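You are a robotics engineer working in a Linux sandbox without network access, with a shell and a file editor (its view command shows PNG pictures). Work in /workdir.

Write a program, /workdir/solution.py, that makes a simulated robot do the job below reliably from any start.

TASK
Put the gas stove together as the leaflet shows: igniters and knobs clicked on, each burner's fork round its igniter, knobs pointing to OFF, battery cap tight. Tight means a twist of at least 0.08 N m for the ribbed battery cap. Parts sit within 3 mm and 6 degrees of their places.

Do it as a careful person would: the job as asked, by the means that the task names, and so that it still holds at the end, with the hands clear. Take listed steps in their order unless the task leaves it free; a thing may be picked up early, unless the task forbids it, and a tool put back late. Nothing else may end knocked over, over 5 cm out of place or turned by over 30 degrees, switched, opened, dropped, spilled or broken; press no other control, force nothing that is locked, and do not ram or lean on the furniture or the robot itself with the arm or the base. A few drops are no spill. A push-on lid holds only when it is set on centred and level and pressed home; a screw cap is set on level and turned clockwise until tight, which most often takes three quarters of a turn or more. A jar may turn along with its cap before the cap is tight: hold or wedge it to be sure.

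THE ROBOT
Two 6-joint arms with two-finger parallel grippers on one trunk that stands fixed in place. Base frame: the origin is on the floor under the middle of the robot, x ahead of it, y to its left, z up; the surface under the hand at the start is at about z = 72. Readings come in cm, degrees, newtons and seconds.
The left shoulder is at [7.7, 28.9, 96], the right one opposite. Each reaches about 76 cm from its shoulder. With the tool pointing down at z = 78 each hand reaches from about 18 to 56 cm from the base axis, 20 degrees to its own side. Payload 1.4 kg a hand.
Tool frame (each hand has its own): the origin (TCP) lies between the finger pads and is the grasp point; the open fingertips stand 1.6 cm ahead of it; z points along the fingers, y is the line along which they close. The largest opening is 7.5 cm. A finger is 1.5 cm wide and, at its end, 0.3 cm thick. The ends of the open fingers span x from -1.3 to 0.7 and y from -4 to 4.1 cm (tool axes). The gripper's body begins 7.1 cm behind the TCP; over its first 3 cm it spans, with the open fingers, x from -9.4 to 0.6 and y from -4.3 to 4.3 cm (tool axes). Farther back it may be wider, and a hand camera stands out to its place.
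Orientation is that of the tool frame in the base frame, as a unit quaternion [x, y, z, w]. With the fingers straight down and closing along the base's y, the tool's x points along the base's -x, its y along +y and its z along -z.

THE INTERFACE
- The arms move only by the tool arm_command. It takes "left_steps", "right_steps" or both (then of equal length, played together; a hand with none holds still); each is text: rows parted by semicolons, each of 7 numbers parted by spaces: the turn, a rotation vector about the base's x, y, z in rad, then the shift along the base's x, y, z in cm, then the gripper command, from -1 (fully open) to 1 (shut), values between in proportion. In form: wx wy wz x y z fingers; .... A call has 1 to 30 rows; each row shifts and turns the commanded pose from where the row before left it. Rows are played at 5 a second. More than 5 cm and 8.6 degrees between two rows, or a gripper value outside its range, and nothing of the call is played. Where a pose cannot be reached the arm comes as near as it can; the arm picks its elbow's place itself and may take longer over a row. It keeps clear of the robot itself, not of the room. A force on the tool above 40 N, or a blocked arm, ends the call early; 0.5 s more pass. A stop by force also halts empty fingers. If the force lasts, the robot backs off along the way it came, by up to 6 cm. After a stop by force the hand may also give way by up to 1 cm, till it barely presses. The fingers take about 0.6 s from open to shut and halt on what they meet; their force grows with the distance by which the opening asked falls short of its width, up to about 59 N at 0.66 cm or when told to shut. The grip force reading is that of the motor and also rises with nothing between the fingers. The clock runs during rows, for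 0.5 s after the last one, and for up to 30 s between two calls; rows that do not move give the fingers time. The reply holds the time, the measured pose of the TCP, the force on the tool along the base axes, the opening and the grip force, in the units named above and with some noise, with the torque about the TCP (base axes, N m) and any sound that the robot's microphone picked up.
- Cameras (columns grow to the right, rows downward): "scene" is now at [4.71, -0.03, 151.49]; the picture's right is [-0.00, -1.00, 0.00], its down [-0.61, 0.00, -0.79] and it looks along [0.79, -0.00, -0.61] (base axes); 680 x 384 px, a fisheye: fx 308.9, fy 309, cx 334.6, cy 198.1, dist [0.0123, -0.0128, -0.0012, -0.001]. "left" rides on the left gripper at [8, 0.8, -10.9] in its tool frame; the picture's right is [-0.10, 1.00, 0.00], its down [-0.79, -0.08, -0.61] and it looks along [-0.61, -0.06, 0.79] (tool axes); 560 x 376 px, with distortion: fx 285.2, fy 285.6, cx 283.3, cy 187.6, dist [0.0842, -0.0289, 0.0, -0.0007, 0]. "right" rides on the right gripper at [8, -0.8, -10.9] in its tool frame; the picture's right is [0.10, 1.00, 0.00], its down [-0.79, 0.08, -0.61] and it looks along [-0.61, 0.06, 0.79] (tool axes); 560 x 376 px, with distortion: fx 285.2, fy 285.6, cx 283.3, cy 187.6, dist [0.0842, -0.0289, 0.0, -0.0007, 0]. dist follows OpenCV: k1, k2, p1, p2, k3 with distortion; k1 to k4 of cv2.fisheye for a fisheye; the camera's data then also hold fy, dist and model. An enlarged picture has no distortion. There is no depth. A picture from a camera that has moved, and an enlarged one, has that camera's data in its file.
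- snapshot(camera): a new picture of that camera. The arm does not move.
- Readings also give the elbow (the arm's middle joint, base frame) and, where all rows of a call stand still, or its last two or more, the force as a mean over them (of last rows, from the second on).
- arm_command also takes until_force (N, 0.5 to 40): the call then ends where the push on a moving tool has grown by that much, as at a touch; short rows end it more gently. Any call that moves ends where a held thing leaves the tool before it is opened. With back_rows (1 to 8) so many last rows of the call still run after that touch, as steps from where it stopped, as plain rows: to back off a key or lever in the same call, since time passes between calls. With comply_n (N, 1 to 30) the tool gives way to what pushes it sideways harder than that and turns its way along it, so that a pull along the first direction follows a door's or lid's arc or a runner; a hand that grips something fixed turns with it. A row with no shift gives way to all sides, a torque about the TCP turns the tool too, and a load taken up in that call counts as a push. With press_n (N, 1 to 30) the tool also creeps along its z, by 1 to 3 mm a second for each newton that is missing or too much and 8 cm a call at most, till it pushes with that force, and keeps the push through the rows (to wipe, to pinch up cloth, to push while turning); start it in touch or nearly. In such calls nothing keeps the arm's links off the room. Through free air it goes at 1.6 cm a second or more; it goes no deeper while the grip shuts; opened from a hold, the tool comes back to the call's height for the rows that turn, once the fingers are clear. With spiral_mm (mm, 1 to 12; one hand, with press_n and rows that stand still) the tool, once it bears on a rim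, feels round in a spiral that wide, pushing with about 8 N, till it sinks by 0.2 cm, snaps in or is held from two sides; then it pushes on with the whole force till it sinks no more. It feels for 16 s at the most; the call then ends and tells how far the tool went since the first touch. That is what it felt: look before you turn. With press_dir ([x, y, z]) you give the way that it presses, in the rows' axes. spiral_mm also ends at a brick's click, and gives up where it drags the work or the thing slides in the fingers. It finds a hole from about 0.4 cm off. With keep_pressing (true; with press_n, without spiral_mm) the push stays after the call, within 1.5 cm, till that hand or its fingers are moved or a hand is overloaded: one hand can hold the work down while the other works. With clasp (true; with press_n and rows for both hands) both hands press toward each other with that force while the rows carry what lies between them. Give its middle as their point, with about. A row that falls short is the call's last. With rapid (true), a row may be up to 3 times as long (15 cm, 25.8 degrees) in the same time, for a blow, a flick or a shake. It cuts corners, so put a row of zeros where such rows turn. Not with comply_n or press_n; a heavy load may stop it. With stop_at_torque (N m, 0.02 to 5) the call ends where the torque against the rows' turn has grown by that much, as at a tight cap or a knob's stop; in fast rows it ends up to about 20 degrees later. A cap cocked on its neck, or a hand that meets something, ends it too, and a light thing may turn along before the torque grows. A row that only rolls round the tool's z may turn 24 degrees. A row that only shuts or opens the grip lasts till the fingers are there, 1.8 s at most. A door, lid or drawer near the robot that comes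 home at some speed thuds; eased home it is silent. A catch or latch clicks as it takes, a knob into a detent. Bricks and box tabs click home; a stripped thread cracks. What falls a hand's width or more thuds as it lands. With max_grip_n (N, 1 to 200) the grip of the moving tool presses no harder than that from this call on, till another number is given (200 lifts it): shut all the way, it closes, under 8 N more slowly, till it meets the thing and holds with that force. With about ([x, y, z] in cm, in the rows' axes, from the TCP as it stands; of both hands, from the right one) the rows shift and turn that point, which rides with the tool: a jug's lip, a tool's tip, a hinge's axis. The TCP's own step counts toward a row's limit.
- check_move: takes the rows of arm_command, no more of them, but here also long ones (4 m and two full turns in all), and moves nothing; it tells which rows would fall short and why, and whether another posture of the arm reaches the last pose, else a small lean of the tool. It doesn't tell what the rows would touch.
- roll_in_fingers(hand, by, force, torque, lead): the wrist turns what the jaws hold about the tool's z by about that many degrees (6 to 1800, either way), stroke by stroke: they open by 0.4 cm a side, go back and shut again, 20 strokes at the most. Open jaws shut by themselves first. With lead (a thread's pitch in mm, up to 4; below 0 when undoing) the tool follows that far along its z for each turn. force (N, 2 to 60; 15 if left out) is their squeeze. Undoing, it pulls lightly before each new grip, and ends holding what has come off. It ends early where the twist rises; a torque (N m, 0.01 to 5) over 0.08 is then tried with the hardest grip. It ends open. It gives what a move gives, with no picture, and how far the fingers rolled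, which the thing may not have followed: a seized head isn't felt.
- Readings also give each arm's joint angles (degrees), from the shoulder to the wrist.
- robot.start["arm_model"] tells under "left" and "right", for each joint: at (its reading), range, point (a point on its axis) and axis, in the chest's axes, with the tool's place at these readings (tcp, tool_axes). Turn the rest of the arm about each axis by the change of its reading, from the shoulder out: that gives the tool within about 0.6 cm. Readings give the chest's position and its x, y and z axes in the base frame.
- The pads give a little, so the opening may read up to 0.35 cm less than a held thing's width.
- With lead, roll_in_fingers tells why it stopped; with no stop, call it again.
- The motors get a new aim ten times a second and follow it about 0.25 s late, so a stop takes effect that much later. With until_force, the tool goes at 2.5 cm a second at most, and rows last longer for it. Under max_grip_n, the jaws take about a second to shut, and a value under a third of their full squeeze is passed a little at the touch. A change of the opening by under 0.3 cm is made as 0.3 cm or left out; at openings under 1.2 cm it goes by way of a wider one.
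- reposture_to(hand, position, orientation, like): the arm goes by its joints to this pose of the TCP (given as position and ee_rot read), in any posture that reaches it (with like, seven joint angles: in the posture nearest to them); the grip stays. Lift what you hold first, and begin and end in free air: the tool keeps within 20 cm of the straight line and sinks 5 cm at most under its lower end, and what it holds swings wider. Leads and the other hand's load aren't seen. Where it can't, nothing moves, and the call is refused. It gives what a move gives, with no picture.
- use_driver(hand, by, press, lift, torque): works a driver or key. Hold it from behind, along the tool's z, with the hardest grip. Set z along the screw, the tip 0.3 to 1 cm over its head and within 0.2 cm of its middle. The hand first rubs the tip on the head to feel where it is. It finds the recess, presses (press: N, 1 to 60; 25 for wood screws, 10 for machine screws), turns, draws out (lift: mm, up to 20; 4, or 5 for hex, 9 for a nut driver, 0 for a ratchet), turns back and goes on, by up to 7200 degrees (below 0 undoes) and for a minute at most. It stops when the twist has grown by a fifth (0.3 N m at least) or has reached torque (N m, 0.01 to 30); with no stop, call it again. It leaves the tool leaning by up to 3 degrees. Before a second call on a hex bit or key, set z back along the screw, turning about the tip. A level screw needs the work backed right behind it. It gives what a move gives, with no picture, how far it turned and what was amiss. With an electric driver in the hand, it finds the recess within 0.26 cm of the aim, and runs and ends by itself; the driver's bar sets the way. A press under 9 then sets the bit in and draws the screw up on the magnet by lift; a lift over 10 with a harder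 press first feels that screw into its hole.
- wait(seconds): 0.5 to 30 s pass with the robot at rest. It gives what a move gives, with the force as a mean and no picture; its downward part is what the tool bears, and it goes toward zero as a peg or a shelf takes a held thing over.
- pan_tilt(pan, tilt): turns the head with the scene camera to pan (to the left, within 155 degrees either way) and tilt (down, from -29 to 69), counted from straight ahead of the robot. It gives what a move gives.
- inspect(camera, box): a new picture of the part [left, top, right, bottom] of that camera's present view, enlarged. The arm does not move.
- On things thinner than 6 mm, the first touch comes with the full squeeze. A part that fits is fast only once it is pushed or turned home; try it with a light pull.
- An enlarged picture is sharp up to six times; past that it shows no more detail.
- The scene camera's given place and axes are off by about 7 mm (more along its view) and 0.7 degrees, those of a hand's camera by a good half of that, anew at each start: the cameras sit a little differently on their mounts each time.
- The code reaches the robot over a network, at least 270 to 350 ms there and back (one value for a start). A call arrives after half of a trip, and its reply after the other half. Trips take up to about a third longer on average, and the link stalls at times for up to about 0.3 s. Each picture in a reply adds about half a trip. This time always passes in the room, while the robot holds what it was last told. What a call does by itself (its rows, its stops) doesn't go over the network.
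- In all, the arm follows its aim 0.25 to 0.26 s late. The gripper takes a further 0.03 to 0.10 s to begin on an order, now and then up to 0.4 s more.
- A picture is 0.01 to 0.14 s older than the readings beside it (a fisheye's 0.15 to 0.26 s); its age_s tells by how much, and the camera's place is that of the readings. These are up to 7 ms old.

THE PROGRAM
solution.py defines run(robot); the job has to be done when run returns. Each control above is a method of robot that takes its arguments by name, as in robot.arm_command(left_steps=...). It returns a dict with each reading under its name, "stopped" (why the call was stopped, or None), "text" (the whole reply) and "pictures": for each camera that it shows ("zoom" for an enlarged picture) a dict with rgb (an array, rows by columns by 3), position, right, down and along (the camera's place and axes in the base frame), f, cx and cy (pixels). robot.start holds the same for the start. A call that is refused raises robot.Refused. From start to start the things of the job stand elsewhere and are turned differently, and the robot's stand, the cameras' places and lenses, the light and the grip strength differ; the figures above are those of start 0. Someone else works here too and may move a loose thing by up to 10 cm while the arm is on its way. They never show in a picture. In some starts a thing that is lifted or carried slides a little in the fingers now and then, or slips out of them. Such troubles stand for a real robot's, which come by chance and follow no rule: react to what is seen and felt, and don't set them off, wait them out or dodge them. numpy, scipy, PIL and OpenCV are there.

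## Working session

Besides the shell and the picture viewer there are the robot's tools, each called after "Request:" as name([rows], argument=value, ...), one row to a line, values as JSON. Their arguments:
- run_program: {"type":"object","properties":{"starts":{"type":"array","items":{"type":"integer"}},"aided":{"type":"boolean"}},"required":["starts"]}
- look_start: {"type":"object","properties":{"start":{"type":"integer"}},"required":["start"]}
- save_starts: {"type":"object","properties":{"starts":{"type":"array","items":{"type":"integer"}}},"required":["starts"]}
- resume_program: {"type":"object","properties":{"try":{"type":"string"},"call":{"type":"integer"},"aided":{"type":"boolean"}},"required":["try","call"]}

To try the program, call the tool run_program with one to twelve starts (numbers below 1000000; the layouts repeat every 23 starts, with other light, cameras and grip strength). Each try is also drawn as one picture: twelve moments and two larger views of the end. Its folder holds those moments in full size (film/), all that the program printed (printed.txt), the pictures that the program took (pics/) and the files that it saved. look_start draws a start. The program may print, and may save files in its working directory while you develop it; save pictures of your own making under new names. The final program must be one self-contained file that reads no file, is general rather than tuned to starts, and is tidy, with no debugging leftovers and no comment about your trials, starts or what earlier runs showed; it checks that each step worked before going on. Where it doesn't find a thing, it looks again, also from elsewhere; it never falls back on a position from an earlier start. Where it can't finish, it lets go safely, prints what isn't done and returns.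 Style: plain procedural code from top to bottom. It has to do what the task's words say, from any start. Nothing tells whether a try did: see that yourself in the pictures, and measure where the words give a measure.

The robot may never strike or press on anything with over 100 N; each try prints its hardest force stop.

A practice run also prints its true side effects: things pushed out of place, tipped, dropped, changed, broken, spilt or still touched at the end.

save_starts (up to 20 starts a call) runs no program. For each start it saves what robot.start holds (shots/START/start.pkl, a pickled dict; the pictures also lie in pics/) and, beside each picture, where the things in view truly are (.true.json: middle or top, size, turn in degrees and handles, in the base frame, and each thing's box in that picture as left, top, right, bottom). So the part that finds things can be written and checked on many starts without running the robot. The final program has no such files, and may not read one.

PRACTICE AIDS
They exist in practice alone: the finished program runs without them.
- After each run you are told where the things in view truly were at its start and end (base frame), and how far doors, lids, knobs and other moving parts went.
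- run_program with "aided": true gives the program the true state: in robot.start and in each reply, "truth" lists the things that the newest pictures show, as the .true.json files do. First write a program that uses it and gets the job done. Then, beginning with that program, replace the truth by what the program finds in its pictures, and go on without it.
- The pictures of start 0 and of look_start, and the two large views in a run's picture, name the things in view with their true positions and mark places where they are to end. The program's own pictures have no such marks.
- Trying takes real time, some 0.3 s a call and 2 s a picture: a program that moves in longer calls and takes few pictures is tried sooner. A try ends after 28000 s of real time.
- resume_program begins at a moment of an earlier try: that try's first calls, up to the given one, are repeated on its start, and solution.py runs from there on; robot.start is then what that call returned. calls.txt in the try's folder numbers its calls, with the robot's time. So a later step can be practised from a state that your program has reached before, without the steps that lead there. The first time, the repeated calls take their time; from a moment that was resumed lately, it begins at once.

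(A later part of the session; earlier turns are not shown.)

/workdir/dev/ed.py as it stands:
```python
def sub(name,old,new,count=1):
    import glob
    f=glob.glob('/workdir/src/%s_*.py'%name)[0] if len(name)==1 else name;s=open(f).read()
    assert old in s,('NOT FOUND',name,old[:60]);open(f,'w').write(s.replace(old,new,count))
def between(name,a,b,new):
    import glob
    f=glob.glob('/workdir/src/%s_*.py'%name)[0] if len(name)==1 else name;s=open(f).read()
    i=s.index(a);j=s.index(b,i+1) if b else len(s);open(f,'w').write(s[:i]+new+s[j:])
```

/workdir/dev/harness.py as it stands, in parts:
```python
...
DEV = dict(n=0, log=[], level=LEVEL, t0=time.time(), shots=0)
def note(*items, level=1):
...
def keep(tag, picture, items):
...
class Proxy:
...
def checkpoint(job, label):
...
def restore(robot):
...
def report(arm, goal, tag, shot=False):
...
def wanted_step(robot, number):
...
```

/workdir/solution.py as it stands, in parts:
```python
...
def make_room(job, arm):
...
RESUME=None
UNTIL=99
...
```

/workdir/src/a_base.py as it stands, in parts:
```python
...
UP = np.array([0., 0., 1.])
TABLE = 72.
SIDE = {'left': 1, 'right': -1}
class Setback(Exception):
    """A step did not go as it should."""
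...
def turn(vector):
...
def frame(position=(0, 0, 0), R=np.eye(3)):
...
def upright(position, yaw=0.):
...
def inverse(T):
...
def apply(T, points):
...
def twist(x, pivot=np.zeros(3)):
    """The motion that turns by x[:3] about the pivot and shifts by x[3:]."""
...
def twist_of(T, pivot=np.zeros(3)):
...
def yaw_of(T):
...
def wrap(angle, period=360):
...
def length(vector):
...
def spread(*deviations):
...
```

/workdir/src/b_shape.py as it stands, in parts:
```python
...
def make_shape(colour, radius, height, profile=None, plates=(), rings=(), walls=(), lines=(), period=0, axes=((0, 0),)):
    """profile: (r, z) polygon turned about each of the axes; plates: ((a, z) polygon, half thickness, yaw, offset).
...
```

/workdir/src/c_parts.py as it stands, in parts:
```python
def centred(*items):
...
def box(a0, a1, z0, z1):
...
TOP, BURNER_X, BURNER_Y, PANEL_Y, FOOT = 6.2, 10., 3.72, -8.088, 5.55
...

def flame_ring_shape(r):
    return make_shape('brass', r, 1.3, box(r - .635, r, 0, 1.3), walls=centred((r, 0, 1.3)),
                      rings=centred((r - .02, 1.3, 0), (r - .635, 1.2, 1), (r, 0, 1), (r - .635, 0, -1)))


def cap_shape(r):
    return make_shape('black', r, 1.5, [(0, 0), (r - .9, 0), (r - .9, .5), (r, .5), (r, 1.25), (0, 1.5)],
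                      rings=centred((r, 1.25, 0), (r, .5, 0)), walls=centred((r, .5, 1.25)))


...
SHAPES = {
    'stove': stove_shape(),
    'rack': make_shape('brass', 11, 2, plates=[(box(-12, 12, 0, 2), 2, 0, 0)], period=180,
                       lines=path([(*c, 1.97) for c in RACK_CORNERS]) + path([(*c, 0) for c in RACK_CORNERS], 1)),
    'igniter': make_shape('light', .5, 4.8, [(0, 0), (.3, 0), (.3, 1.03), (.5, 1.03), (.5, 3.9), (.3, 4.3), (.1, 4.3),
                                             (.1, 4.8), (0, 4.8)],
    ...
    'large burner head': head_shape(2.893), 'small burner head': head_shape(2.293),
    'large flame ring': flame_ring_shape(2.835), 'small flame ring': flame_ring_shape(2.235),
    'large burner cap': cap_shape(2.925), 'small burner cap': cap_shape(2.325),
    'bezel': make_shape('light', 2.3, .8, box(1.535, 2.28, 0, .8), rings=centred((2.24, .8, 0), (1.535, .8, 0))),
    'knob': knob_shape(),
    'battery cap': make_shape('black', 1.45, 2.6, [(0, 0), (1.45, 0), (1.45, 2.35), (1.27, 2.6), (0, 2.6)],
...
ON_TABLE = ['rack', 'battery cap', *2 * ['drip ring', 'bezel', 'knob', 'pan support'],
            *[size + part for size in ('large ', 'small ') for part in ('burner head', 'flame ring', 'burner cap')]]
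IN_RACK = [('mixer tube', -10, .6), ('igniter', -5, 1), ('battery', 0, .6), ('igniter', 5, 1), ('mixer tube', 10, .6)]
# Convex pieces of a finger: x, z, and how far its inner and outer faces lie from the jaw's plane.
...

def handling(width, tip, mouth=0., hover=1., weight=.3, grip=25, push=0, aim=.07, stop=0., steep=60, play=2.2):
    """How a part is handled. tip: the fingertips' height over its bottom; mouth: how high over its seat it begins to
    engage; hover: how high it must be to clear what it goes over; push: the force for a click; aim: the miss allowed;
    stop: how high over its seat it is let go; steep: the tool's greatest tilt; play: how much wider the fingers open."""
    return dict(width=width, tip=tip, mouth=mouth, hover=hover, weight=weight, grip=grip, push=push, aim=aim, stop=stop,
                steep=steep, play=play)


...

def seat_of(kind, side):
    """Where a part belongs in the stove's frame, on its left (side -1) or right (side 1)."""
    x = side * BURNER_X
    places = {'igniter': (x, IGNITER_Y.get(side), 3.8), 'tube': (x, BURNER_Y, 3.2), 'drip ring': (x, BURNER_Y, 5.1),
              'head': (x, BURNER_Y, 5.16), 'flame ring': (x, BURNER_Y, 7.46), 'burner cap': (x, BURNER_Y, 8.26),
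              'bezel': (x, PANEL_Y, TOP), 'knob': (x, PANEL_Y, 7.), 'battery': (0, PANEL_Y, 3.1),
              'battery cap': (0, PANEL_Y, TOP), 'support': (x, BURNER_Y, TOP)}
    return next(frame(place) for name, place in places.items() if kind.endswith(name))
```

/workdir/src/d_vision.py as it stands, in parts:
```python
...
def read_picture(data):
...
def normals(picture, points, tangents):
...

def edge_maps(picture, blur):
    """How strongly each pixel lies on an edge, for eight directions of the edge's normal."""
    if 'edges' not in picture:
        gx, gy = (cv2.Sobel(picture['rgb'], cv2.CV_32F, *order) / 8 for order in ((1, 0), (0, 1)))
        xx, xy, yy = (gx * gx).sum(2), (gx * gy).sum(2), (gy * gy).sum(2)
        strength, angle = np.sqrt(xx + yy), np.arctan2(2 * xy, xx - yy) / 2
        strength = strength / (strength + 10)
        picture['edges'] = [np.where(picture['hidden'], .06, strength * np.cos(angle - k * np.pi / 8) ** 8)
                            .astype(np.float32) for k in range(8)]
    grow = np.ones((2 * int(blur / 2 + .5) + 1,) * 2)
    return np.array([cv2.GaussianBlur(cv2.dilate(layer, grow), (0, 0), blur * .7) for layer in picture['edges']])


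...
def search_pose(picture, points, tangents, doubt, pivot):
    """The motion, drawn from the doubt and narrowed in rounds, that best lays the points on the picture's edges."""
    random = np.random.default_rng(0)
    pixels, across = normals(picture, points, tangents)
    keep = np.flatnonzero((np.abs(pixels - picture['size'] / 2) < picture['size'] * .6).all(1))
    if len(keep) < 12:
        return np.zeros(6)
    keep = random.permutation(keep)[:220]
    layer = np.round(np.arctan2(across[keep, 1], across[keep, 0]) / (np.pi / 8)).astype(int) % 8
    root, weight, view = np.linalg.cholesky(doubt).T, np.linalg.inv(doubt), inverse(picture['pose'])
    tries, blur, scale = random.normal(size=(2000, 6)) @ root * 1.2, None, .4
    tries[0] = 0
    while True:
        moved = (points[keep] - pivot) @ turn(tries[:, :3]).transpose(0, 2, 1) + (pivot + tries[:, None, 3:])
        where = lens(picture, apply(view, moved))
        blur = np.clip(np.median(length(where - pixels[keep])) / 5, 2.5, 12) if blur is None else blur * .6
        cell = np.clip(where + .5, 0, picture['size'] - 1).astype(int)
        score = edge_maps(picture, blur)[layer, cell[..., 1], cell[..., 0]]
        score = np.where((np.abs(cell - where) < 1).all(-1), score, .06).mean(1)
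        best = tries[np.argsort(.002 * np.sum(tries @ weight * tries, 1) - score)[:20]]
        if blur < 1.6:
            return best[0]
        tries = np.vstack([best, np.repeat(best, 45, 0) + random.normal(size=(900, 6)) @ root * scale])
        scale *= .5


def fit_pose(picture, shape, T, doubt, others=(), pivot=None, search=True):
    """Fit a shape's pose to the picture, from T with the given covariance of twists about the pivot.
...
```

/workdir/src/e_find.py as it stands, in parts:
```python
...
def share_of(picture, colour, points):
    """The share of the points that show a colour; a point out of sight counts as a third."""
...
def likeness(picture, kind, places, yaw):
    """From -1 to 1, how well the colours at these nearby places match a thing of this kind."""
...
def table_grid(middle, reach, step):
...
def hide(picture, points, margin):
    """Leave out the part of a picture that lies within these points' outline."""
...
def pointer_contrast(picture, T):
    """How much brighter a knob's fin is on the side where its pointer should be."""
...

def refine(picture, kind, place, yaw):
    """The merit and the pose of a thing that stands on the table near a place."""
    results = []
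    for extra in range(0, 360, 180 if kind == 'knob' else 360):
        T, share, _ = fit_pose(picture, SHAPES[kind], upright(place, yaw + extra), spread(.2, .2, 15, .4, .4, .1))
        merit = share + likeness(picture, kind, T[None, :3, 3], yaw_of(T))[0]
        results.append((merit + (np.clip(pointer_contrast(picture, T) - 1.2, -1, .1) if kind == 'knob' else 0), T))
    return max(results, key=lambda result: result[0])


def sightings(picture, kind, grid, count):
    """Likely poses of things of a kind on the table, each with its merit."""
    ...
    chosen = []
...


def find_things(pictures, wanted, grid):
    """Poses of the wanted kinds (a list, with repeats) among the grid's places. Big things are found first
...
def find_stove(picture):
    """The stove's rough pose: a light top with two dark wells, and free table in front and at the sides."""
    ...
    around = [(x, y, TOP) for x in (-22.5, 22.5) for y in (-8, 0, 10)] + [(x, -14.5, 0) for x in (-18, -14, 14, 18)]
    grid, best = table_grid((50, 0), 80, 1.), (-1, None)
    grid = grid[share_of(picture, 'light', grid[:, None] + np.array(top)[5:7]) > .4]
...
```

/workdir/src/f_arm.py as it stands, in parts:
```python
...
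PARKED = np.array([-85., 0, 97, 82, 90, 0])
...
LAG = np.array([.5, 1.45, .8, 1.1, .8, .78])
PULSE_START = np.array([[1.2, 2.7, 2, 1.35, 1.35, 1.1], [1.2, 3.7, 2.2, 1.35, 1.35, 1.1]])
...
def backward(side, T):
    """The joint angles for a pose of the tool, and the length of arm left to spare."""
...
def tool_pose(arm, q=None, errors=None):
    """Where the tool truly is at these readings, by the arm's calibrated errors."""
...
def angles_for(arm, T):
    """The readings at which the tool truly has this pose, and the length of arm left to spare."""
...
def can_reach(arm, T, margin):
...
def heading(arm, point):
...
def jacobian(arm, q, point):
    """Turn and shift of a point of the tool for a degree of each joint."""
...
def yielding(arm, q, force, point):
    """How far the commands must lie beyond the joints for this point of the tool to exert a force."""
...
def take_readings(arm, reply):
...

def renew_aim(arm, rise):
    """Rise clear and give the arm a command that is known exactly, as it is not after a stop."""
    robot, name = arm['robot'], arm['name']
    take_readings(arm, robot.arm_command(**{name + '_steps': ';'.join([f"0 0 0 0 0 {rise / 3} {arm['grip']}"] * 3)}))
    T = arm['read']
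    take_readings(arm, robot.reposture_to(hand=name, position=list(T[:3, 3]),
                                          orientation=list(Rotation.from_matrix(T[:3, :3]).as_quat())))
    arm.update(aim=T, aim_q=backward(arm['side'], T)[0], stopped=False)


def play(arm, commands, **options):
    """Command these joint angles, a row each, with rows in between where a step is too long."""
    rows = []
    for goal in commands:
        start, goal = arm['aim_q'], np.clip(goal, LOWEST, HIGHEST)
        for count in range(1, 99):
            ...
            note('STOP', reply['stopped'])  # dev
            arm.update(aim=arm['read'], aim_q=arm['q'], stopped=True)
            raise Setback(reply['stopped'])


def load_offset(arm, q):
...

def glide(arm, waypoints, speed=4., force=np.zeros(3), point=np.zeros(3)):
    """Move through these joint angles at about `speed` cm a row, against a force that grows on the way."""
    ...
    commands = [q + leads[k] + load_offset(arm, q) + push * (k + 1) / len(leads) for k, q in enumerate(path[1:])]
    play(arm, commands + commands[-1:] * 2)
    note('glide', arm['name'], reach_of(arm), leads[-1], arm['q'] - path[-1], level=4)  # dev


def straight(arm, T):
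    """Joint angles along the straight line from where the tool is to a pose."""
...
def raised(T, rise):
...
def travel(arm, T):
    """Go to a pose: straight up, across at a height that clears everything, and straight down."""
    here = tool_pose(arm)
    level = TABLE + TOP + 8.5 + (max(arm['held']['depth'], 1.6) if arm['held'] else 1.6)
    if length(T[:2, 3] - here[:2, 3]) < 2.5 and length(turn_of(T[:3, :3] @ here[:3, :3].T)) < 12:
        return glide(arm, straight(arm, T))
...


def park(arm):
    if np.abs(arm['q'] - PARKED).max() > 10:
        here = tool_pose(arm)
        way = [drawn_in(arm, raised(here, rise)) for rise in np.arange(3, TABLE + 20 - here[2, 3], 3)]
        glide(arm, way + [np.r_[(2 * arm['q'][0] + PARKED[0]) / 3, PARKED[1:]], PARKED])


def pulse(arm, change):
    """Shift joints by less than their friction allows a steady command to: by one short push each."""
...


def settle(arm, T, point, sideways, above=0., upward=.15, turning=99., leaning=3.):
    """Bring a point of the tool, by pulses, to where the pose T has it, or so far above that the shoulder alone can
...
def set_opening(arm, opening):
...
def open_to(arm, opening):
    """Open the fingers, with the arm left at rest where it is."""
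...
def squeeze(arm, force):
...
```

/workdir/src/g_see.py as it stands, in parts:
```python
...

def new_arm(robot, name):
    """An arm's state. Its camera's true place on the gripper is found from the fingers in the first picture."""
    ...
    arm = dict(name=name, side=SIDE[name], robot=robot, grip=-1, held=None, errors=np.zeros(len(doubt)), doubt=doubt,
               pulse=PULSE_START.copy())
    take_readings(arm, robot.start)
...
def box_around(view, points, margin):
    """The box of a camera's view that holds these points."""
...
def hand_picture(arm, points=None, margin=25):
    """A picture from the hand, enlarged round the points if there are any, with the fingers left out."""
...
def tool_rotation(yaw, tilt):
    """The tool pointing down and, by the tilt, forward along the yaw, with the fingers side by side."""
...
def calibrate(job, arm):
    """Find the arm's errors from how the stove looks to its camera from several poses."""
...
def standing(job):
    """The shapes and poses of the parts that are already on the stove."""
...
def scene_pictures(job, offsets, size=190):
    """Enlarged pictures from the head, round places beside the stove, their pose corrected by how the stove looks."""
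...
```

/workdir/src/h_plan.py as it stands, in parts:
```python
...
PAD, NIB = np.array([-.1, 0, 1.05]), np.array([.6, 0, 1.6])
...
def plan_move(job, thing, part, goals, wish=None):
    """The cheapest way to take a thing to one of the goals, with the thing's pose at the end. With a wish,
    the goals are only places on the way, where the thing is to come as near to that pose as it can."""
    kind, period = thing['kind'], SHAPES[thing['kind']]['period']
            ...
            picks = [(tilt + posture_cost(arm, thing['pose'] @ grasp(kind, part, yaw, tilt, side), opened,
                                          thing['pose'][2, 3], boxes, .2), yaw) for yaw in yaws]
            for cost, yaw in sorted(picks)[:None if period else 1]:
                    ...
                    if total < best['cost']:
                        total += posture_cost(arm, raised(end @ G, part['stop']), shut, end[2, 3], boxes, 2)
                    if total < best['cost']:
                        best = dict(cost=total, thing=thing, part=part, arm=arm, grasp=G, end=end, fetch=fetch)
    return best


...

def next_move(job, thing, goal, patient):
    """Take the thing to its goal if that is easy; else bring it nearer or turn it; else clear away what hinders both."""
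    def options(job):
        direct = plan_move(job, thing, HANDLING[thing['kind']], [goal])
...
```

View /tmp/m.png

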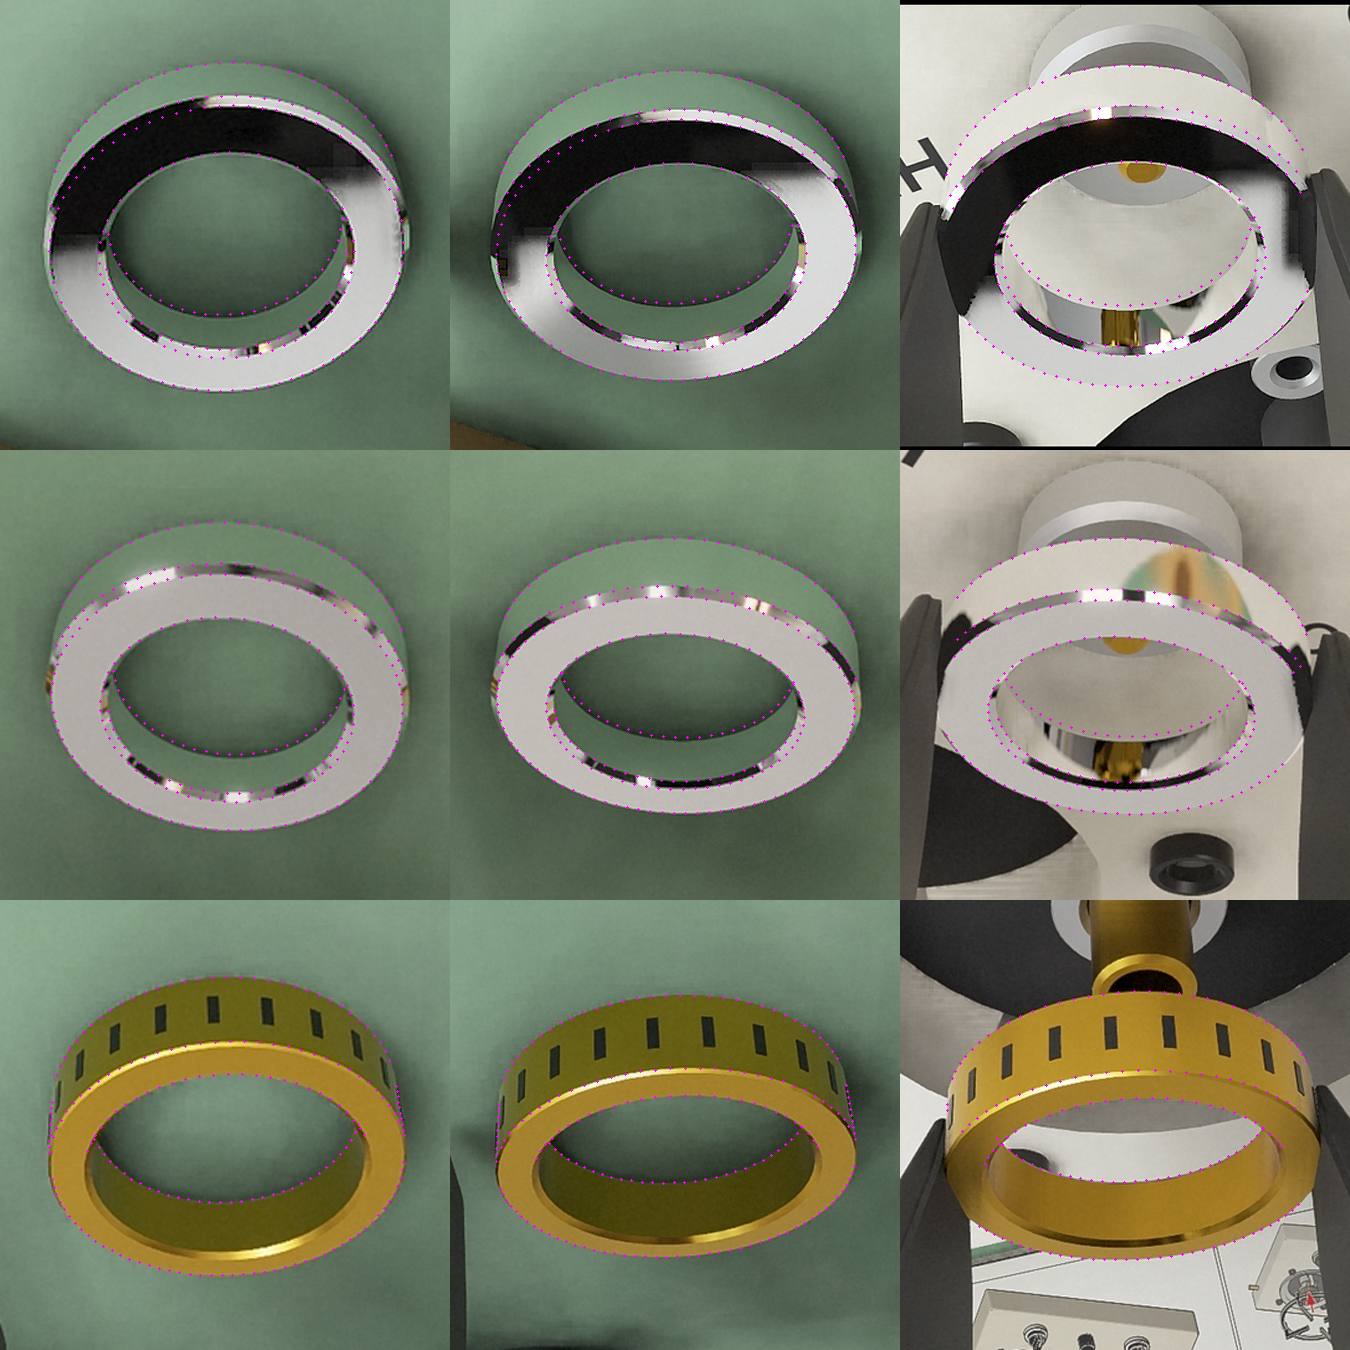

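```bash
cd /workdir/dev; cp -r ../src /tmp/src_021; python - <<'E'
from ed import *
# shapes
between('c','def flame_ring_shape','def cap_shape','''def flame_ring_shape(r):
    return make_shape('brass', r, 1.3, box(r - .57, r, 0, 1.3), walls=centred((r, 0, 1.26)),
                      rings=centred((r - .04, 1.3, -1), (r, 1.26, 1), (r, 0, 1), (r - .56, 1.3, 1), (r - .57, 0, -1)))


''')
sub('c',"flame_ring_shape(2.835)","flame_ring_shape(2.846)");sub('c',"flame_ring_shape(2.235)","flame_ring_shape(2.246)")
sub('c',"""    'bezel': make_shape('light', 2.3, .8, box(1.535, 2.28, 0, .8), rings=centred((2.24, .8, 0), (1.535, .8, 0))),
""","""    'bezel': make_shape('light', 2.3, .8, [(1.51, 0), (2.28, 0), (2.28, .72), (2.2, .8), (1.59, .8), (1.51, .72)],
                        rings=centred((2.2, .8, 0), (2.28, .72, 1), (2.28, 0, 1), (1.59, .8, 0), (1.51, .72, -1), (1.51, 0, -1))),
""")
between('c','def handling(','def seat_of','''def handling(width, tip, mouths=(), hover=1., weight=.3, grip=25, push=0, aim=.07, stop=0., steep=60, play=2.2, rests=False):
    """How a part is handled. tip: the fingertips' height over its bottom; mouths: how high over its seat it meets a rim;
    hover: how high it must be to clear what it goes over; push: the force for a click; aim: the miss allowed;
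    stop: how high over its seat it is let go; steep: the tool's greatest tilt; play: how much wider the fingers open;
    rests: whether the fingertips come to rest on something before they shut."""
    return dict(width=width, tip=tip, mouths=mouths, hover=hover, weight=weight, grip=grip, push=push, aim=aim, stop=stop,
                steep=steep, play=play, rests=rests or not tip)


HANDLING = {
    'igniter': handling(1., 1.9, [.97], 3., .05, 45, 16, .05),
    'mixer tube': handling(1.8, 2.3, [1.95], 3.6, .15),
    'drip ring': handling(.75, .5, [1.1], 4.8, .6, 45, aim=.1, stop=.6, steep=0, play=1.1),
    'large burner head': handling(5.79, 0, [2.05], 3.6, .8), 'small burner head': handling(4.59, 0, [2.05], 3.6, .5),
    'large flame ring': handling(5.69, 0, [.5], 2.4, .7), 'small flame ring': handling(4.49, 0, [.5], 2.4, .5),
    'large burner cap': handling(5.85, 0, [.5], 2., .7, aim=.1), 'small burner cap': handling(4.65, 0, [.5], 2., .5, aim=.1),
    'bezel': handling(4.56, 0, [.71], 2.7, .1),
    'battery': handling(1.4, 3.4, [3.75], 5.3, .25, stop=.7),
    'knob': handling(1., .92, [.8], 2.5, .15, 45, 16, steep=30, play=1.4, rests=True),
    'battery cap': handling(2.9, 1., [2., .74], 3., .1, 15, steep=35),
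    'pan support': handling(.57, 3.8, [.45], 3., 3.2, 55, aim=.1),
}
# How parts are gripped that are only brought nearer.
FETCHING = {kind: part for kind, part in HANDLING.items() if not part['tip'] or kind == 'pan support'}
FETCHING.update({'knob': handling(3.57, 0, weight=.15, play=1.6), 'battery cap': handling(2.9, 1.6, weight=.1, grip=15)})


''')
sub('c',"'knob': (x, PANEL_Y, 7.), 'battery': (0, PANEL_Y, 3.1)","'knob': (x, PANEL_Y, 7.1), 'battery': (0, PANEL_Y, 3.19)")
# fork
between('e','def refine','def sightings','''def find_fork(picture, kind, T):
    """A burner head's pose, turned so that its fork lies on the picture's edges and on a light colour."""
    along, maps = -SHAPES[kind]['radius'] - np.linspace(.15, 1.3, 6), edge_maps(picture, 1.5)
    prongs, gaps, sides = ([(x, y, 2.3) for x in across for y in along]
                           for across in ((-.85, .85), (-1.6, 0, 1.6), (-1.08, -.62, .62, 1.08)))
    poses, merits = [T @ upright((0, 0, 0), yaw) for yaw in range(0, 360, 3)], []
    for pose in poses:
        pixels, across = normals(picture, apply(pose, sides), pose[:3, 1])
        cell = np.clip(pixels + .5, 0, picture['size'] - 1).astype(int)
        light = share_of(picture, 'light', apply(pose, prongs)) - share_of(picture, 'light', apply(pose, gaps)) / 2
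        merits.append(maps[direction_of(across), cell[:, 1], cell[:, 0]].mean() + light / 2)
    return poses[np.argmax(merits)]


def fit_thing(picture, kind, T, doubt, others=()):
    """As fit_pose, for a loose thing whose fork or pointer may lie another way than T has it."""
    fit = fit_pose(picture, SHAPES[kind], T, doubt, others)
    if kind.endswith('head'):
        turned = find_fork(picture, kind, fit[0])
        if abs(wrap(yaw_of(turned) - yaw_of(fit[0]))) > 5:
            return fit_pose(picture, SHAPES[kind], upright((*turned[:2, 3], T[2, 3]), yaw_of(turned)), doubt / 4, others)
    if kind == 'knob':
        turned = fit_pose(picture, SHAPES[kind], T @ upright((0, 0, 0), 180), doubt, others)
        return max(fit, turned, key=lambda fit: fit[1] + np.clip(pointer_contrast(picture, fit[0]) - 1.2, -1, .1))
    return fit


def refine(picture, kind, place, yaw):
    """The merit and the pose of a thing that stands near a place."""
    T, share, _ = fit_thing(picture, kind, upright(place, yaw), spread(.2, .2, 15, .4, .4, .1))
    pointer = np.clip(pointer_contrast(picture, T) - 1.2, -1, .1) if kind == 'knob' else 0
    return share + likeness(picture, kind, T[None, :3, 3], yaw_of(T))[0] + pointer, T


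''')
sub('d','''def edge_maps(''','''def direction_of(across):
    return np.round(np.arctan2(across[:, 1], across[:, 0]) / (np.pi / 8)).astype(int) % 8


def edge_maps(''')
sub('d',"    layer = np.round(np.arctan2(across[keep, 1], across[keep, 0]) / (np.pi / 8)).astype(int) % 8\n","    layer = direction_of(across[keep])\n")
# arms
between('f','def renew_aim','def play','''def renew_aim(arm, rise):
    """Rise clear and give the arm a command that is known exactly, as it is not for either arm after a stop."""
    robot, name = arm['robot'], arm['name']
    take_readings(arm, robot.arm_command(**{name + '_steps': ';'.join([f"0 0 0 0 0 {rise / 3} {arm['grip']}"] * 3)}))
    T = arm['read']
    try:
        take_readings(arm, robot.reposture_to(hand=name, position=list(T[:3, 3]),
                                              orientation=list(Rotation.from_matrix(T[:3, :3]).as_quat())))
        arm['unsure'].discard(name)
    except robot.Refused as refusal:
        print(f'The {name} arm keeps its old command: {refusal}')
    arm.update(aim=T, aim_q=backward(arm['side'], T)[0])


''')
sub('f',"""            arm.update(aim=arm['read'], aim_q=arm['q'], stopped=True)
""","""            arm.update(aim=arm['read'], aim_q=arm['q'])
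            arm['unsure'].update(SIDE)
""")
sub('f',"def glide(arm, waypoints, speed=4., force=np.zeros(3), point=np.zeros(3)):","def glide(arm, waypoints, speed=4., force=np.zeros(3), point=np.zeros(3), **options):")
sub('f',"play(arm, commands + commands[-1:] * 2)","play(arm, commands + commands[-1:] * 2, **options)")
sub('f','''clears everything, and straight down."""
''','''clears everything, and straight down."""
    if arm['name'] in arm['unsure']:
        renew_aim(arm, 0.)
''')
sub('g',"def new_arm(robot, name):","def new_arm(robot, name, unsure):")
sub('g',"pulse=PULSE_START.copy())","pulse=PULSE_START.copy(), unsure=unsure)")
# plan
sub('h',"""thing['pose'][2, 3], boxes, .2), yaw)""","""thing['pose'][2, 3], boxes, .2 if fetch else 1.2), yaw)""")
sub('h',"""shut, end[2, 3], boxes, 2)""","""shut, end[2, 3], boxes,
                                              3.5 if kind == 'battery cap' and not fetch else 2)""")
E
sed -n '/^def scene_pictures/,$p' ../src/g_see.py | head -5
```

```text
def scene_pictures(job, offsets, size=190):
    """Enlarged pictures from the head, round places beside the stove, their pose corrected by how the stove looks."""
    robot, stove = job['robot'], job['stove']
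    robot.pan_tilt(pan=float(np.degrees(np.arctan2(stove[1, 3], stove[0, 3]))), tilt=52)
    wide = read_picture(robot.snapshot(camera='scene')['pictures']['scene'])
```

```bash
cd /workdir/dev; python - <<'E'
from ed import *
between('g','def scene_pictures',None,'''def scene_pictures(job, stove):
    """Enlarged pictures from the head of a stove that stands about there, and of the table on both its sides."""
    job['robot'].pan_tilt(pan=float(np.degrees(np.arctan2(stove[1, 3], stove[0, 3]))), tilt=52)
    wide = read_picture(job['robot'].snapshot(camera='scene')['pictures']['scene'])
    boxes = [box_around(wide, apply(stove, [(x, -5, 1)]), 95) for x in (0, -38, 38)]
    return [read_picture(job['robot'].inspect(camera='scene', box=box)['pictures']['zoom']) for box in boxes]


def survey(job):
    """Find the stove with the head's camera, and then the things whose places are not known."""
    for pan in (None, 0, 45, -45):
        guess = job['stove']
        if pan is not None:
            job['robot'].pan_tilt(pan=pan, tilt=52)
            guess = find_stove(read_picture(job['robot'].snapshot(camera='scene')['pictures']['scene']))
        if guess is None:
            continue
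        pictures = scene_pictures(job, guess)
        T, share, _ = fit_pose(pictures[0], SHAPES['stove'], guess, spread(.8, .8, 3, 1.5, 1.5, 1), standing(job))
        note('scene', share, twist_of(T @ inverse(guess), guess[:3, 3]))  # dev
        if share > .5:
            break
    else:
        raise Setback('the stove is not to be seen')
    if job['stove'] is None or length(T[:2, 3] - job['stove'][:2, 3]) + abs(yaw_of(T) - yaw_of(job['stove'])) / 3 > .6:
        job['stove'] = upright((*T[:2, 3], TABLE), yaw_of(T))
    for picture in pictures:
        picture['pose'] = job['stove'] @ inverse(T) @ picture['pose']
    spot_lost(job, pictures, table_grid(job['stove'][:3, 3], 70, .45))


def spot_lost(job, pictures, grid):
    for picture in pictures:
        hide(picture, apply(job['stove'], [(x, y, z) for x in (-20.3, 20.3) for y in (-13, 13) for z in (1, TOP)]), 1)
        for thing in job['things']:
            hide(picture, apply(thing['pose'], SHAPES[thing['kind']]['points']), 1)
    for thing in find_things(pictures, job['lost'], grid):
        job['lost'].remove(thing['kind'])
        job['things'].append(thing)
        if thing['kind'] == 'rack':
            job['things'] += [dict(kind=slot[0], pose=thing['pose'] @ frame(slot[1]), slot=slot) for slot in job['slots']]
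    for picture in pictures: keep('survey', picture, [(t['kind'], t['pose']) for t in job['things']])  # dev
    note('lost', job['lost'])  # dev


def search_by_hand(job):
    """Look over the table, place by place, with the hands' cameras for things that the head does not see."""
    for x, y in ((28, 10), (28, -15), (10, -24), (48, -15), (48, 10), (10, 24)):
        for spot in apply(job['stove'], [(x, y, 0), (-x, y, 0)]):
            views = [(arm, frame(spot, tool_rotation(heading(arm, spot), tilt)) @ frame((4, 0, -22)))
                     for tilt in range(0, 41, 5) for arm in job['arms'].values()]
            views = [view for view in views if can_reach(*view, 2)]
            if job['lost'] and views:
                arm, T = views[0]
                make_room(job, arm)
                travel(arm, T)
                spot_lost(job, [hand_picture(arm, spot + np.array([(-10, -10, 0), (10, 10, 0), (-10, 10, 0), (10, -10, 0)]))],
                          table_grid(spot, 18, .35))


def lose(job, thing):
    """Forget where a thing was. What stands in the rack is found again with the rack."""
    racked = 'slot' in thing
    job['things'] = [other for other in job['things']
                     if other is not thing and not (racked and ('slot' in other or other['kind'] == 'rack'))]
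    job['lost'].append('rack' if racked else thing['kind'])


def outline_of(job):
    """The hull of everything that stands on the table, within which there surely is table."""
    things = [dict(kind='stove', pose=job['stove'])] + job['things']
    points = np.vstack([apply(thing['pose'], SHAPES[thing['kind']]['points']) for thing in things])
    return cv2.convexHull(points[:, :2].astype(np.float32))
''')
sub('c',"IN_RACK = [('mixer tube', -10, .6), ('igniter', -5, 1), ('battery', 0, .6), ('igniter', 5, 1), ('mixer tube', 10, .6)]",
"""IN_RACK = [('mixer tube', (-10, 0, .6)), ('igniter', (-5, 0, 1)), ('battery', (0, 0, .6)), ('igniter', (5, 0, 1)),
           ('mixer tube', (10, 0, .6))]""")
sub('e',"    return best\n","    return best[1]\n")
sub('e',"grid, best = table_grid((50, 0), 80, 1.), (-1, None)","grid, best = table_grid((50, 0), 80, 1.), (.5, None)")
sub('f','''def pulse(arm''','''def make_room(job, arm=None):
    """Park every arm but this one."""
    for other in job['arms'].values():
        if other is not arm:
            park(other)


def pulse(arm''')
sub('f',"""    if np.abs(arm['q'] - PARKED).max() > 10:
        here""","""    if np.abs(arm['q'] - PARKED).max() > 10:
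        if arm['name'] in arm['unsure']:
            renew_aim(arm, 0.)
        here""")
sub('h',"best = dict(cost=total, thing=thing, part=part, arm=arm, grasp=G, end=end, fetch=fetch)","""best = dict(cost=total, thing=thing, part=part, arm=arm, grasp=G, fetch=fetch,
                                    end=inverse(job['stove']) @ end)""")
sub('h',"with the thing's pose at the end. With a wish,\n    the goals","with its last pose in the stove's frame.\n    With a wish, the goals")
E
cat > ../src/i_handle.py <<'E'
# ---------------------------------------------------------------- measuring parts

def picture_of(arm, kind, T, margin):
    r, h = SHAPES[kind]['radius'], SHAPES[kind]['height']
    corners = apply(T, [(x, y, z) for x, y in ((r, 0), (-r, 0), (0, r), (0, -r)) for z in (0, h)])
    return hand_picture(arm, corners if r < 4 else None, margin)


def look_at_thing(job, arm, thing, doubt):
    """Measure where a loose thing stands. Tells whether the hand's camera finds it."""
    kind = thing['kind']
    picture = picture_of(arm, kind, thing['pose'], 18 + 25 * np.sqrt(doubt[3, 3] + doubt[4, 4]))
    rack = [(SHAPES['rack'], other['pose']) for other in job['things'] if other['kind'] == 'rack']
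    T, share, doubt = fit_thing(picture, kind, thing['pose'], doubt, rack)
    note('thing', kind, share, twist_of(T @ inverse(thing['pose']), T[:3, 3]), T[2, 3] - TABLE)  # dev
    keep('thing', picture, [(kind, T)])  # dev
    if share > .45:
        thing.update(pose=T, doubt=doubt)
    return share > .45


def held_pose(arm):
    return tool_pose(arm) @ arm['held']['in_hand']


def look_at_held(arm):
    """Measure how a part sits in the fingers: about as it was gripped, unless it has plainly slid."""
    held = arm['held']
    picture, tool = picture_of(arm, held['kind'], held_pose(arm), 25), tool_pose(arm)
    fits = [fit_pose(picture, SHAPES[held['kind']], held_pose(arm), doubt, pivot=apply(tool, PAD))
            for doubt in (spread(1.3, 1.3, 1, .18, .18, .05 if held['rests'] else .12), spread(6, 6, 3, .3, .3, .5))]
    for T, share, _ in fits: note('held', share, twist_of(inverse(tool) @ T @ inverse(held['in_hand']), PAD))  # dev
    T, share, _ = fits[int(fits[1][1] > fits[0][1] + .12)]
    keep('held', picture, [(held['kind'], held_pose(arm)), (held['kind'], T)])  # dev
    if share > .45:
        held['in_hand'] = inverse(tool) @ T
    return share > .45


def look_at_stove(job, arm, extra=()):
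    """The stove's pose as this hand's camera has it now."""
    picture, tool, held = hand_picture(arm), tool_pose(arm), arm['held']
    others = standing(job) + list(extra) + ([(SHAPES[held['kind']], held_pose(arm))] if held else [])
    T, share, _ = fit_pose(picture, SHAPES['stove'], job['stove'], spread(.4, .4, .7, .3, .3, .2), others, tool[:3, 3])
    note('stove', share, twist_of(T @ inverse(job['stove']), tool[:3, 3]), np.sqrt(np.diag(_)) * 10)  # dev
    keep('stove', picture, [('stove', T)] + ([(held['kind'], held_pose(arm))] if held else []))  # dev
    if share < .55:
        job['lost'].append('stove')
        raise Setback('the stove is not where it was')
    return T


def look_at_seat(job, arm, kind, seat):
    """Whether a part that was let go sits on its seat."""
    stove = look_at_stove(job, arm, [(SHAPES[kind], job['stove'] @ seat)])
    picture = picture_of(arm, kind, stove @ seat, 25)
    others = [(SHAPES[other], stove @ place) for other, place in job['seated']] + [(SHAPES['stove'], stove)]
    T, share, _ = fit_pose(picture, SHAPES[kind], stove @ seat, spread(2, 2, 3, .08, .08, .4), others)
    miss = twist_of(inverse(stove) @ T @ inverse(seat), seat[:3, 3])
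    note('seated', kind, share, miss)  # dev
    keep('seated', picture, [('stove', stove), (kind, T)])  # dev
    return share > .4 and length(miss[3:]) < .3 and length(miss[:2]) < 5


# ---------------------------------------------------------------- taking and putting

def backed(kind, T, distance):
    """A pose of the tool, drawn back the way it comes to a part of this kind."""
    return T @ frame(-UP * distance) if kind == 'drip ring' else raised(T, distance)


def lower_by_shoulder(arm, drop, point, force=1.5):
    """Lower a point of the tool while friction holds all other joints still."""
    q = arm['q']
    change = np.eye(6)[1] * (LAG[1] - drop / jacobian(arm, q, point)[5, 1])
    play(arm, [q + load_offset(arm, q) + (change + yielding(arm, q, -UP * force, point)) * share for share in (.6, .85, 1, 1)])


def holds(arm, part):
    return abs(arm['width'] - part['width'] + .15) < .45


def take(job, arm, thing, part, G):
    """Come over a thing, look at it on the way down, grip it and lift it."""
    kind, planned, rests = thing['kind'], thing['pose'], part['rests']
    over = lambda rise: backed(kind, raised(thing['pose'] @ G, planned[2, 3] - thing['pose'][2, 3]), rise)
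    set_opening(arm, part['width'] + part['play'])
    travel(arm, over(SHAPES[kind]['height'] - part['tip'] + 2.2))
    if not look_at_thing(job, arm, thing, spread(.4, .4, 7, .7, .7, .15)):
        lose(job, thing)
        raise Setback(f'the {kind} is not where it was')
    if abs(wrap(yaw_of(thing['pose']) - yaw_of(planned))) > 20:
        raise Setback(f'the {kind} is turned another way')
    if length(thing['pose'][:2, 3] - planned[:2, 3]) > 1:
        glide(arm, straight(arm, over(SHAPES[kind]['height'] - part['tip'] + 1.5)), 2)
    glide(arm, straight(arm, over(.6 if rests else 1.2 * (kind == 'drip ring'))), 2)
    look_at_thing(job, arm, thing, thing['doubt'] + spread(.2, .2, .3, .08, .08, .06))
    if kind == 'drip ring':
        settle(arm, over(1), PAD, .2, 0, .2, leaning=2)
    settle(arm, over(0), PAD, .2, .6 * rests, .45 if rests else .2)
    if rests:
        lower_by_shoulder(arm, tool_pose(arm)[2, 3] - over(-.15)[2, 3], PAD)
    note('down', twist_of(tool_pose(arm) @ inverse(over(0)), over(0)[:3, 3]), arm['force'])  # dev
    if length(apply(tool_pose(arm), PAD) - apply(over(0), PAD)) > .8:
        raise Setback(f'the fingers do not get round the {kind}')
    squeeze(arm, part['grip'])
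    gap = apply(tool_pose(arm), NIB)[2] - thing['pose'][2, 3] - part['tip']
    in_hand = inverse(tool_pose(arm)) @ raised(thing['pose'], gap * rests)
    note('gripped', arm['width'], twist_of(in_hand @ G, PAD), 'gap', gap)  # dev
    in_hand[1, 3] -= apply(in_hand, apply(G, PAD))[1]
    if not holds(arm, part):
        raise Setback(f'the {kind} is not in the fingers')
    arm['held'] = dict(part, kind=kind, in_hand=in_hand, depth=G[2, 3])
    job['things'] = [other for other in job['things'] if other is not thing]
    job['slots'] = [slot for slot in job['slots'] if slot is not thing.get('slot')]
    glide(arm, straight(arm, raised(tool_pose(arm), 3)), 1.5)


def let_go(arm):
    kind = arm['held']['kind']
    open_to(arm, arm['held']['width'] + min(arm['held']['play'], 1.2))
    if arm['name'] in arm['unsure']:
        renew_aim(arm, 3.)
    else:
        glide(arm, straight(arm, backed(kind, tool_pose(arm), 3.5)), 2)


def height_over(arm, goal):
    return held_pose(arm)[2, 3] - goal[2, 3]


def set_down(job, arm, end):
    """Stand the held thing on a free place."""
    held = arm['held']
    travel(arm, raised(end, 1.) @ inverse(held['in_hand']))
    lower_by_shoulder(arm, height_over(arm, end) + .2, held['in_hand'][:3, 3])
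    job['things'].append(dict(kind=held['kind'], pose=upright((*held_pose(arm)[:2, 3], end[2, 3]), yaw_of(held_pose(arm)))))
    let_go(arm)


def enter(job, arm, seat, mouth):
    """Lower the held part past a rim. Where it lands on the rim, that touch tells how far it is from
    the camera, and the next try is aimed anew. Gives the seat's pose."""
    held, shape = arm['held'], SHAPES[arm['held']['kind']]
    goal = look_at_stove(job, arm) @ seat
    for nudge in ((0, 0), (0, 0), (.2, 0), (-.2, 0), (0, .15), (0, -.15), (.4, 0), (-.4, 0)):
        aside = frame(turn(UP * heading(arm, goal[:3, 3])) @ (*nudge, 0))
        seated, point = aside @ goal @ inverse(held['in_hand']), held['in_hand'][:3, 3]
        glide(arm, straight(arm, raised(seated, mouth + .6)), 2)
        settle(arm, raised(seated, mouth), point, held['aim'], .6, .35,
               min(1, 4 / shape['radius']) if shape['period'] else 99, min(2, 7 / shape['radius']))
        report(arm, goal, 'aimed', True)  # dev
        lower_by_shoulder(arm, height_over(arm, goal) - max(mouth - .7, -.1), point, 2)
        goal = look_at_stove(job, arm) @ seat
        report(arm, goal, 'entered', True)  # dev
        over = height_over(arm, goal) - mouth
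        if over < -.27:
            return goal
        if globals().get('ONCE') and nudge != (0, 0): return goal  # dev
        ray = apply(tool_pose(arm), point) - apply(tool_pose(arm), arm['mount'][:3, 3])
        held['in_hand'] = frame(tool_pose(arm)[:3, :3].T @ ray * np.clip(-.6 * over / ray[2], -.025, .025)) @ held['in_hand']
        glide(arm, straight(arm, raised(tool_pose(arm), 1.2)), 1.5)
    raise Setback(f"the {held['kind']} does not go into its place")


def push_home(arm):
    """Push the held part straight down, briefly and harder each time, until it clicks."""
    q, point = arm['q'], arm['held']['in_hand'][:3, 3]
    for force in range(arm['held']['push'], 37, 4):
        push = yielding(arm, q, -UP * force, point)
        try:
            play(arm, [q + push * share for share in (.3, .65, 1, 1, .5, 0)])
        except Setback:
            pass
        report(arm, DEV['goal'], f'pushed {force}', True)  # dev
        if 'snap' in arm['text'] or 'click' in arm['text']:
            return
    raise Setback(f"the {arm['held']['kind']} does not click")


def screw_home(job, arm, goal):
    """Turn the held cap clockwise, stroke by stroke, until it is tight."""
    held, axis, start = arm['held'], held_pose(arm)[:3, 3], tool_pose(arm)
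    radial = wrap(heading(arm, axis) - yaw_of(start) - 180)
    turned = {yaw: twist(np.r_[0, 0, yaw, 0, 0, 0], axis) @ start for yaw in radial + np.arange(50, -51, -10)}
    turned = {yaw: T for yaw, T in turned.items() if can_reach(arm, T, 1.6)}
    stroke, limit = [T for yaw, T in turned.items() if yaw < -5], .1
    for number in range(16):
        try:
            glide(arm, [angles_for(arm, T)[0] for T in stroke], 3.5, -UP * 2, PAD, stop_at_torque=limit)
        except Setback:
            limit += .1
        note('stroke', number, len(stroke), 'limit', limit, 'lag', twist_of(tool_pose(arm) @ inverse(stroke[-1] if stroke else start), axis), arm['torque'], arm['force'], arm['width'])  # dev
        open_to(arm, 4.6)
        if arm['name'] in arm['unsure']:
            renew_aim(arm, 0.)
        look_at_seat(job, arm, 'battery cap', DEV['seat'])  # dev
        if limit > .45:
            break
        first, *stroke = turned.values()
        glide(arm, straight(arm, first), 4)
        settle(arm, first, PAD, .15, 0, .25)
        squeeze(arm, held['grip'])
        arm['held'] = held
    arm['held'] = held


def put(job, arm, seat):
    """Bring the held part to its seat, fasten it and let go."""
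    held = arm['held']
    travel(arm, raised(job['stove'] @ seat, held['hover']) @ inverse(held['in_hand']))
    look_at_held(arm)
    for mouth in held['mouths']:
        goal = enter(job, arm, seat, mouth)
    DEV['goal'] = goal  # dev
    drop = height_over(arm, goal) - held['stop']
    if drop > .5 and held['kind'] != 'battery cap':
        glide(arm, straight(arm, raised(tool_pose(arm), -drop)), .7, -UP * 2, held['in_hand'][:3, 3])
        report(arm, goal, 'lowered', True)  # dev
    if held['push']:
        push_home(arm)
    if held['kind'] == 'battery cap':
        job['busy'] = (arm['name'], goal); checkpoint(job, 'before screw')  # dev
        screw_home(job, arm, goal)
    let_go(arm)
    seated = look_at_seat(job, arm, held['kind'], seat)
    job['seated'].append((held['kind'], seat))
    return seated
E
cat > ../src/z_run.py <<'E'
# ---------------------------------------------------------------- the job

def steps():
    """The leaflet's steps in order: the part, and the side of the stove that it goes on."""
    sized = lambda part: [('large ' + part, -1), ('small ' + part, 1)]
    both = lambda part: [(part, -1), (part, 1)]
    return (both('igniter') + both('mixer tube') + both('drip ring') + sized('burner head') + sized('flame ring')
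            + sized('burner cap') + both('bezel') + [('battery', 0)] + both('knob') + [('battery cap', 0)] + both('pan support'))


def look_again(job):
    """Find what has gone from its place: with the head, and then from elsewhere with the hands."""
    job['lost'] = [kind for kind in job['lost'] if kind != 'stove']
    make_room(job)
    survey(job)
    if not any(arm['held'] for arm in job['arms'].values()):
        search_by_hand(job)


def back_off(job, arm):
    """After a setback, rise clear: with the part if it is still in the fingers, else with the fingers open."""
    held = arm['held']
    if held and not holds(arm, held):
        job['lost'].append(held['kind'])
    if not (held and holds(arm, held)):
        set_opening(arm, max(arm['width'] + 1.2, 3.75 * (1 - arm['grip'])))
        arm['held'] = None
    renew_aim(arm, 0.)
    renew_aim(arm, 4.)


def fit_part(job, kind, side):
    """Bring a part to its seat, by way of other places if need be, and try again after a setback."""
    plan, detours = None, 0
    for _ in range(9):
        try:
            if {kind, 'stove'} & set(job['lost']) or not (plan and plan['arm']['held']) and not candidates(job, kind):
                look_again(job)
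            if not (plan and plan['arm']['held']):
                plan = None
                plan = next_move(job, kind, job['stove'] @ seat_of(kind, side), detours < 2)
                make_room(job, plan['arm'])
                take(job, plan['arm'], plan['thing'], plan['part'], plan['grasp'])
            if not plan['fetch']:
                DEV['seat'] = plan['end']  # dev
                return put(job, plan['arm'], plan['end'])
            set_down(job, plan['arm'], job['stove'] @ plan['end'])
            detours += 1
            checkpoint(job, 'fetched')  # dev
        except Setback as trouble:
            print(f'Setback: {trouble}')
            note('SETBACK', trouble, level=0)  # dev
            if plan:
                keep('setback', hand_picture(plan['arm']), [])  # dev
                back_off(job, plan['arm'])
            if globals().get('ONCE') and _ >= 3: break  # dev
    return False


def begin(robot):
    if RESUME: return restore(robot)  # dev
    unsure = set(SIDE)
    job = dict(robot=robot, arms={name: new_arm(robot, name, unsure) for name in SIDE}, stove=None, things=[], seated=[],
               lost=list(ON_TABLE), slots=IN_RACK)
    make_room(job)
    survey(job)
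    for arm in job['arms'].values():
        make_room(job, arm)
        calibrate(job, arm)
    search_by_hand(job)
    job['outline'] = outline_of(job)
    return job


def run(robot):
    robot = Proxy(robot)  # dev
    job = begin(robot)
    for number, (kind, side) in enumerate(steps()):
        if number < job.get('step', 0) or not wanted_step(robot, number): continue  # dev
        job['step'] = number; checkpoint(job, f'{number} {kind} {side}')  # dev
        if number >= UNTIL: return  # dev
        if not fit_part(job, kind, side):
            print(f'Not done: {kind}')
            if any(arm['held'] for arm in job['arms'].values()):
                break
    checkpoint(job, 'end')  # dev
    make_room(job)
E
python - <<'E'
from ed import *
between('h','def next_move','    def options','''def candidates(job, kind):
    return [thing for thing in job['things'] if thing['kind'] == kind]


def next_move(job, kind, goal, patient):
    """Take the nearest such part to the goal if that is easy; else bring it nearer or turn it; else clear away
    what hinders both."""
    if not candidates(job, kind):
        raise Setback(f'no {kind} is to be seen')
    thing = min(candidates(job, kind), key=lambda thing: length(thing['pose'][:3, 3] - goal[:3, 3]))

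''')
sub('i',"slot is not thing.get('slot')","slot != thing.get('slot')")
E
cd ..; python dev/build.py SHOTS=1 ONCE=1 --level 0 "ONLY={3:(0,2,4,6,8,10),7:(1,3,5,7,9,11),1:(14,17),0:(14,16,17)}"
```

```text
built 1549 lines
```

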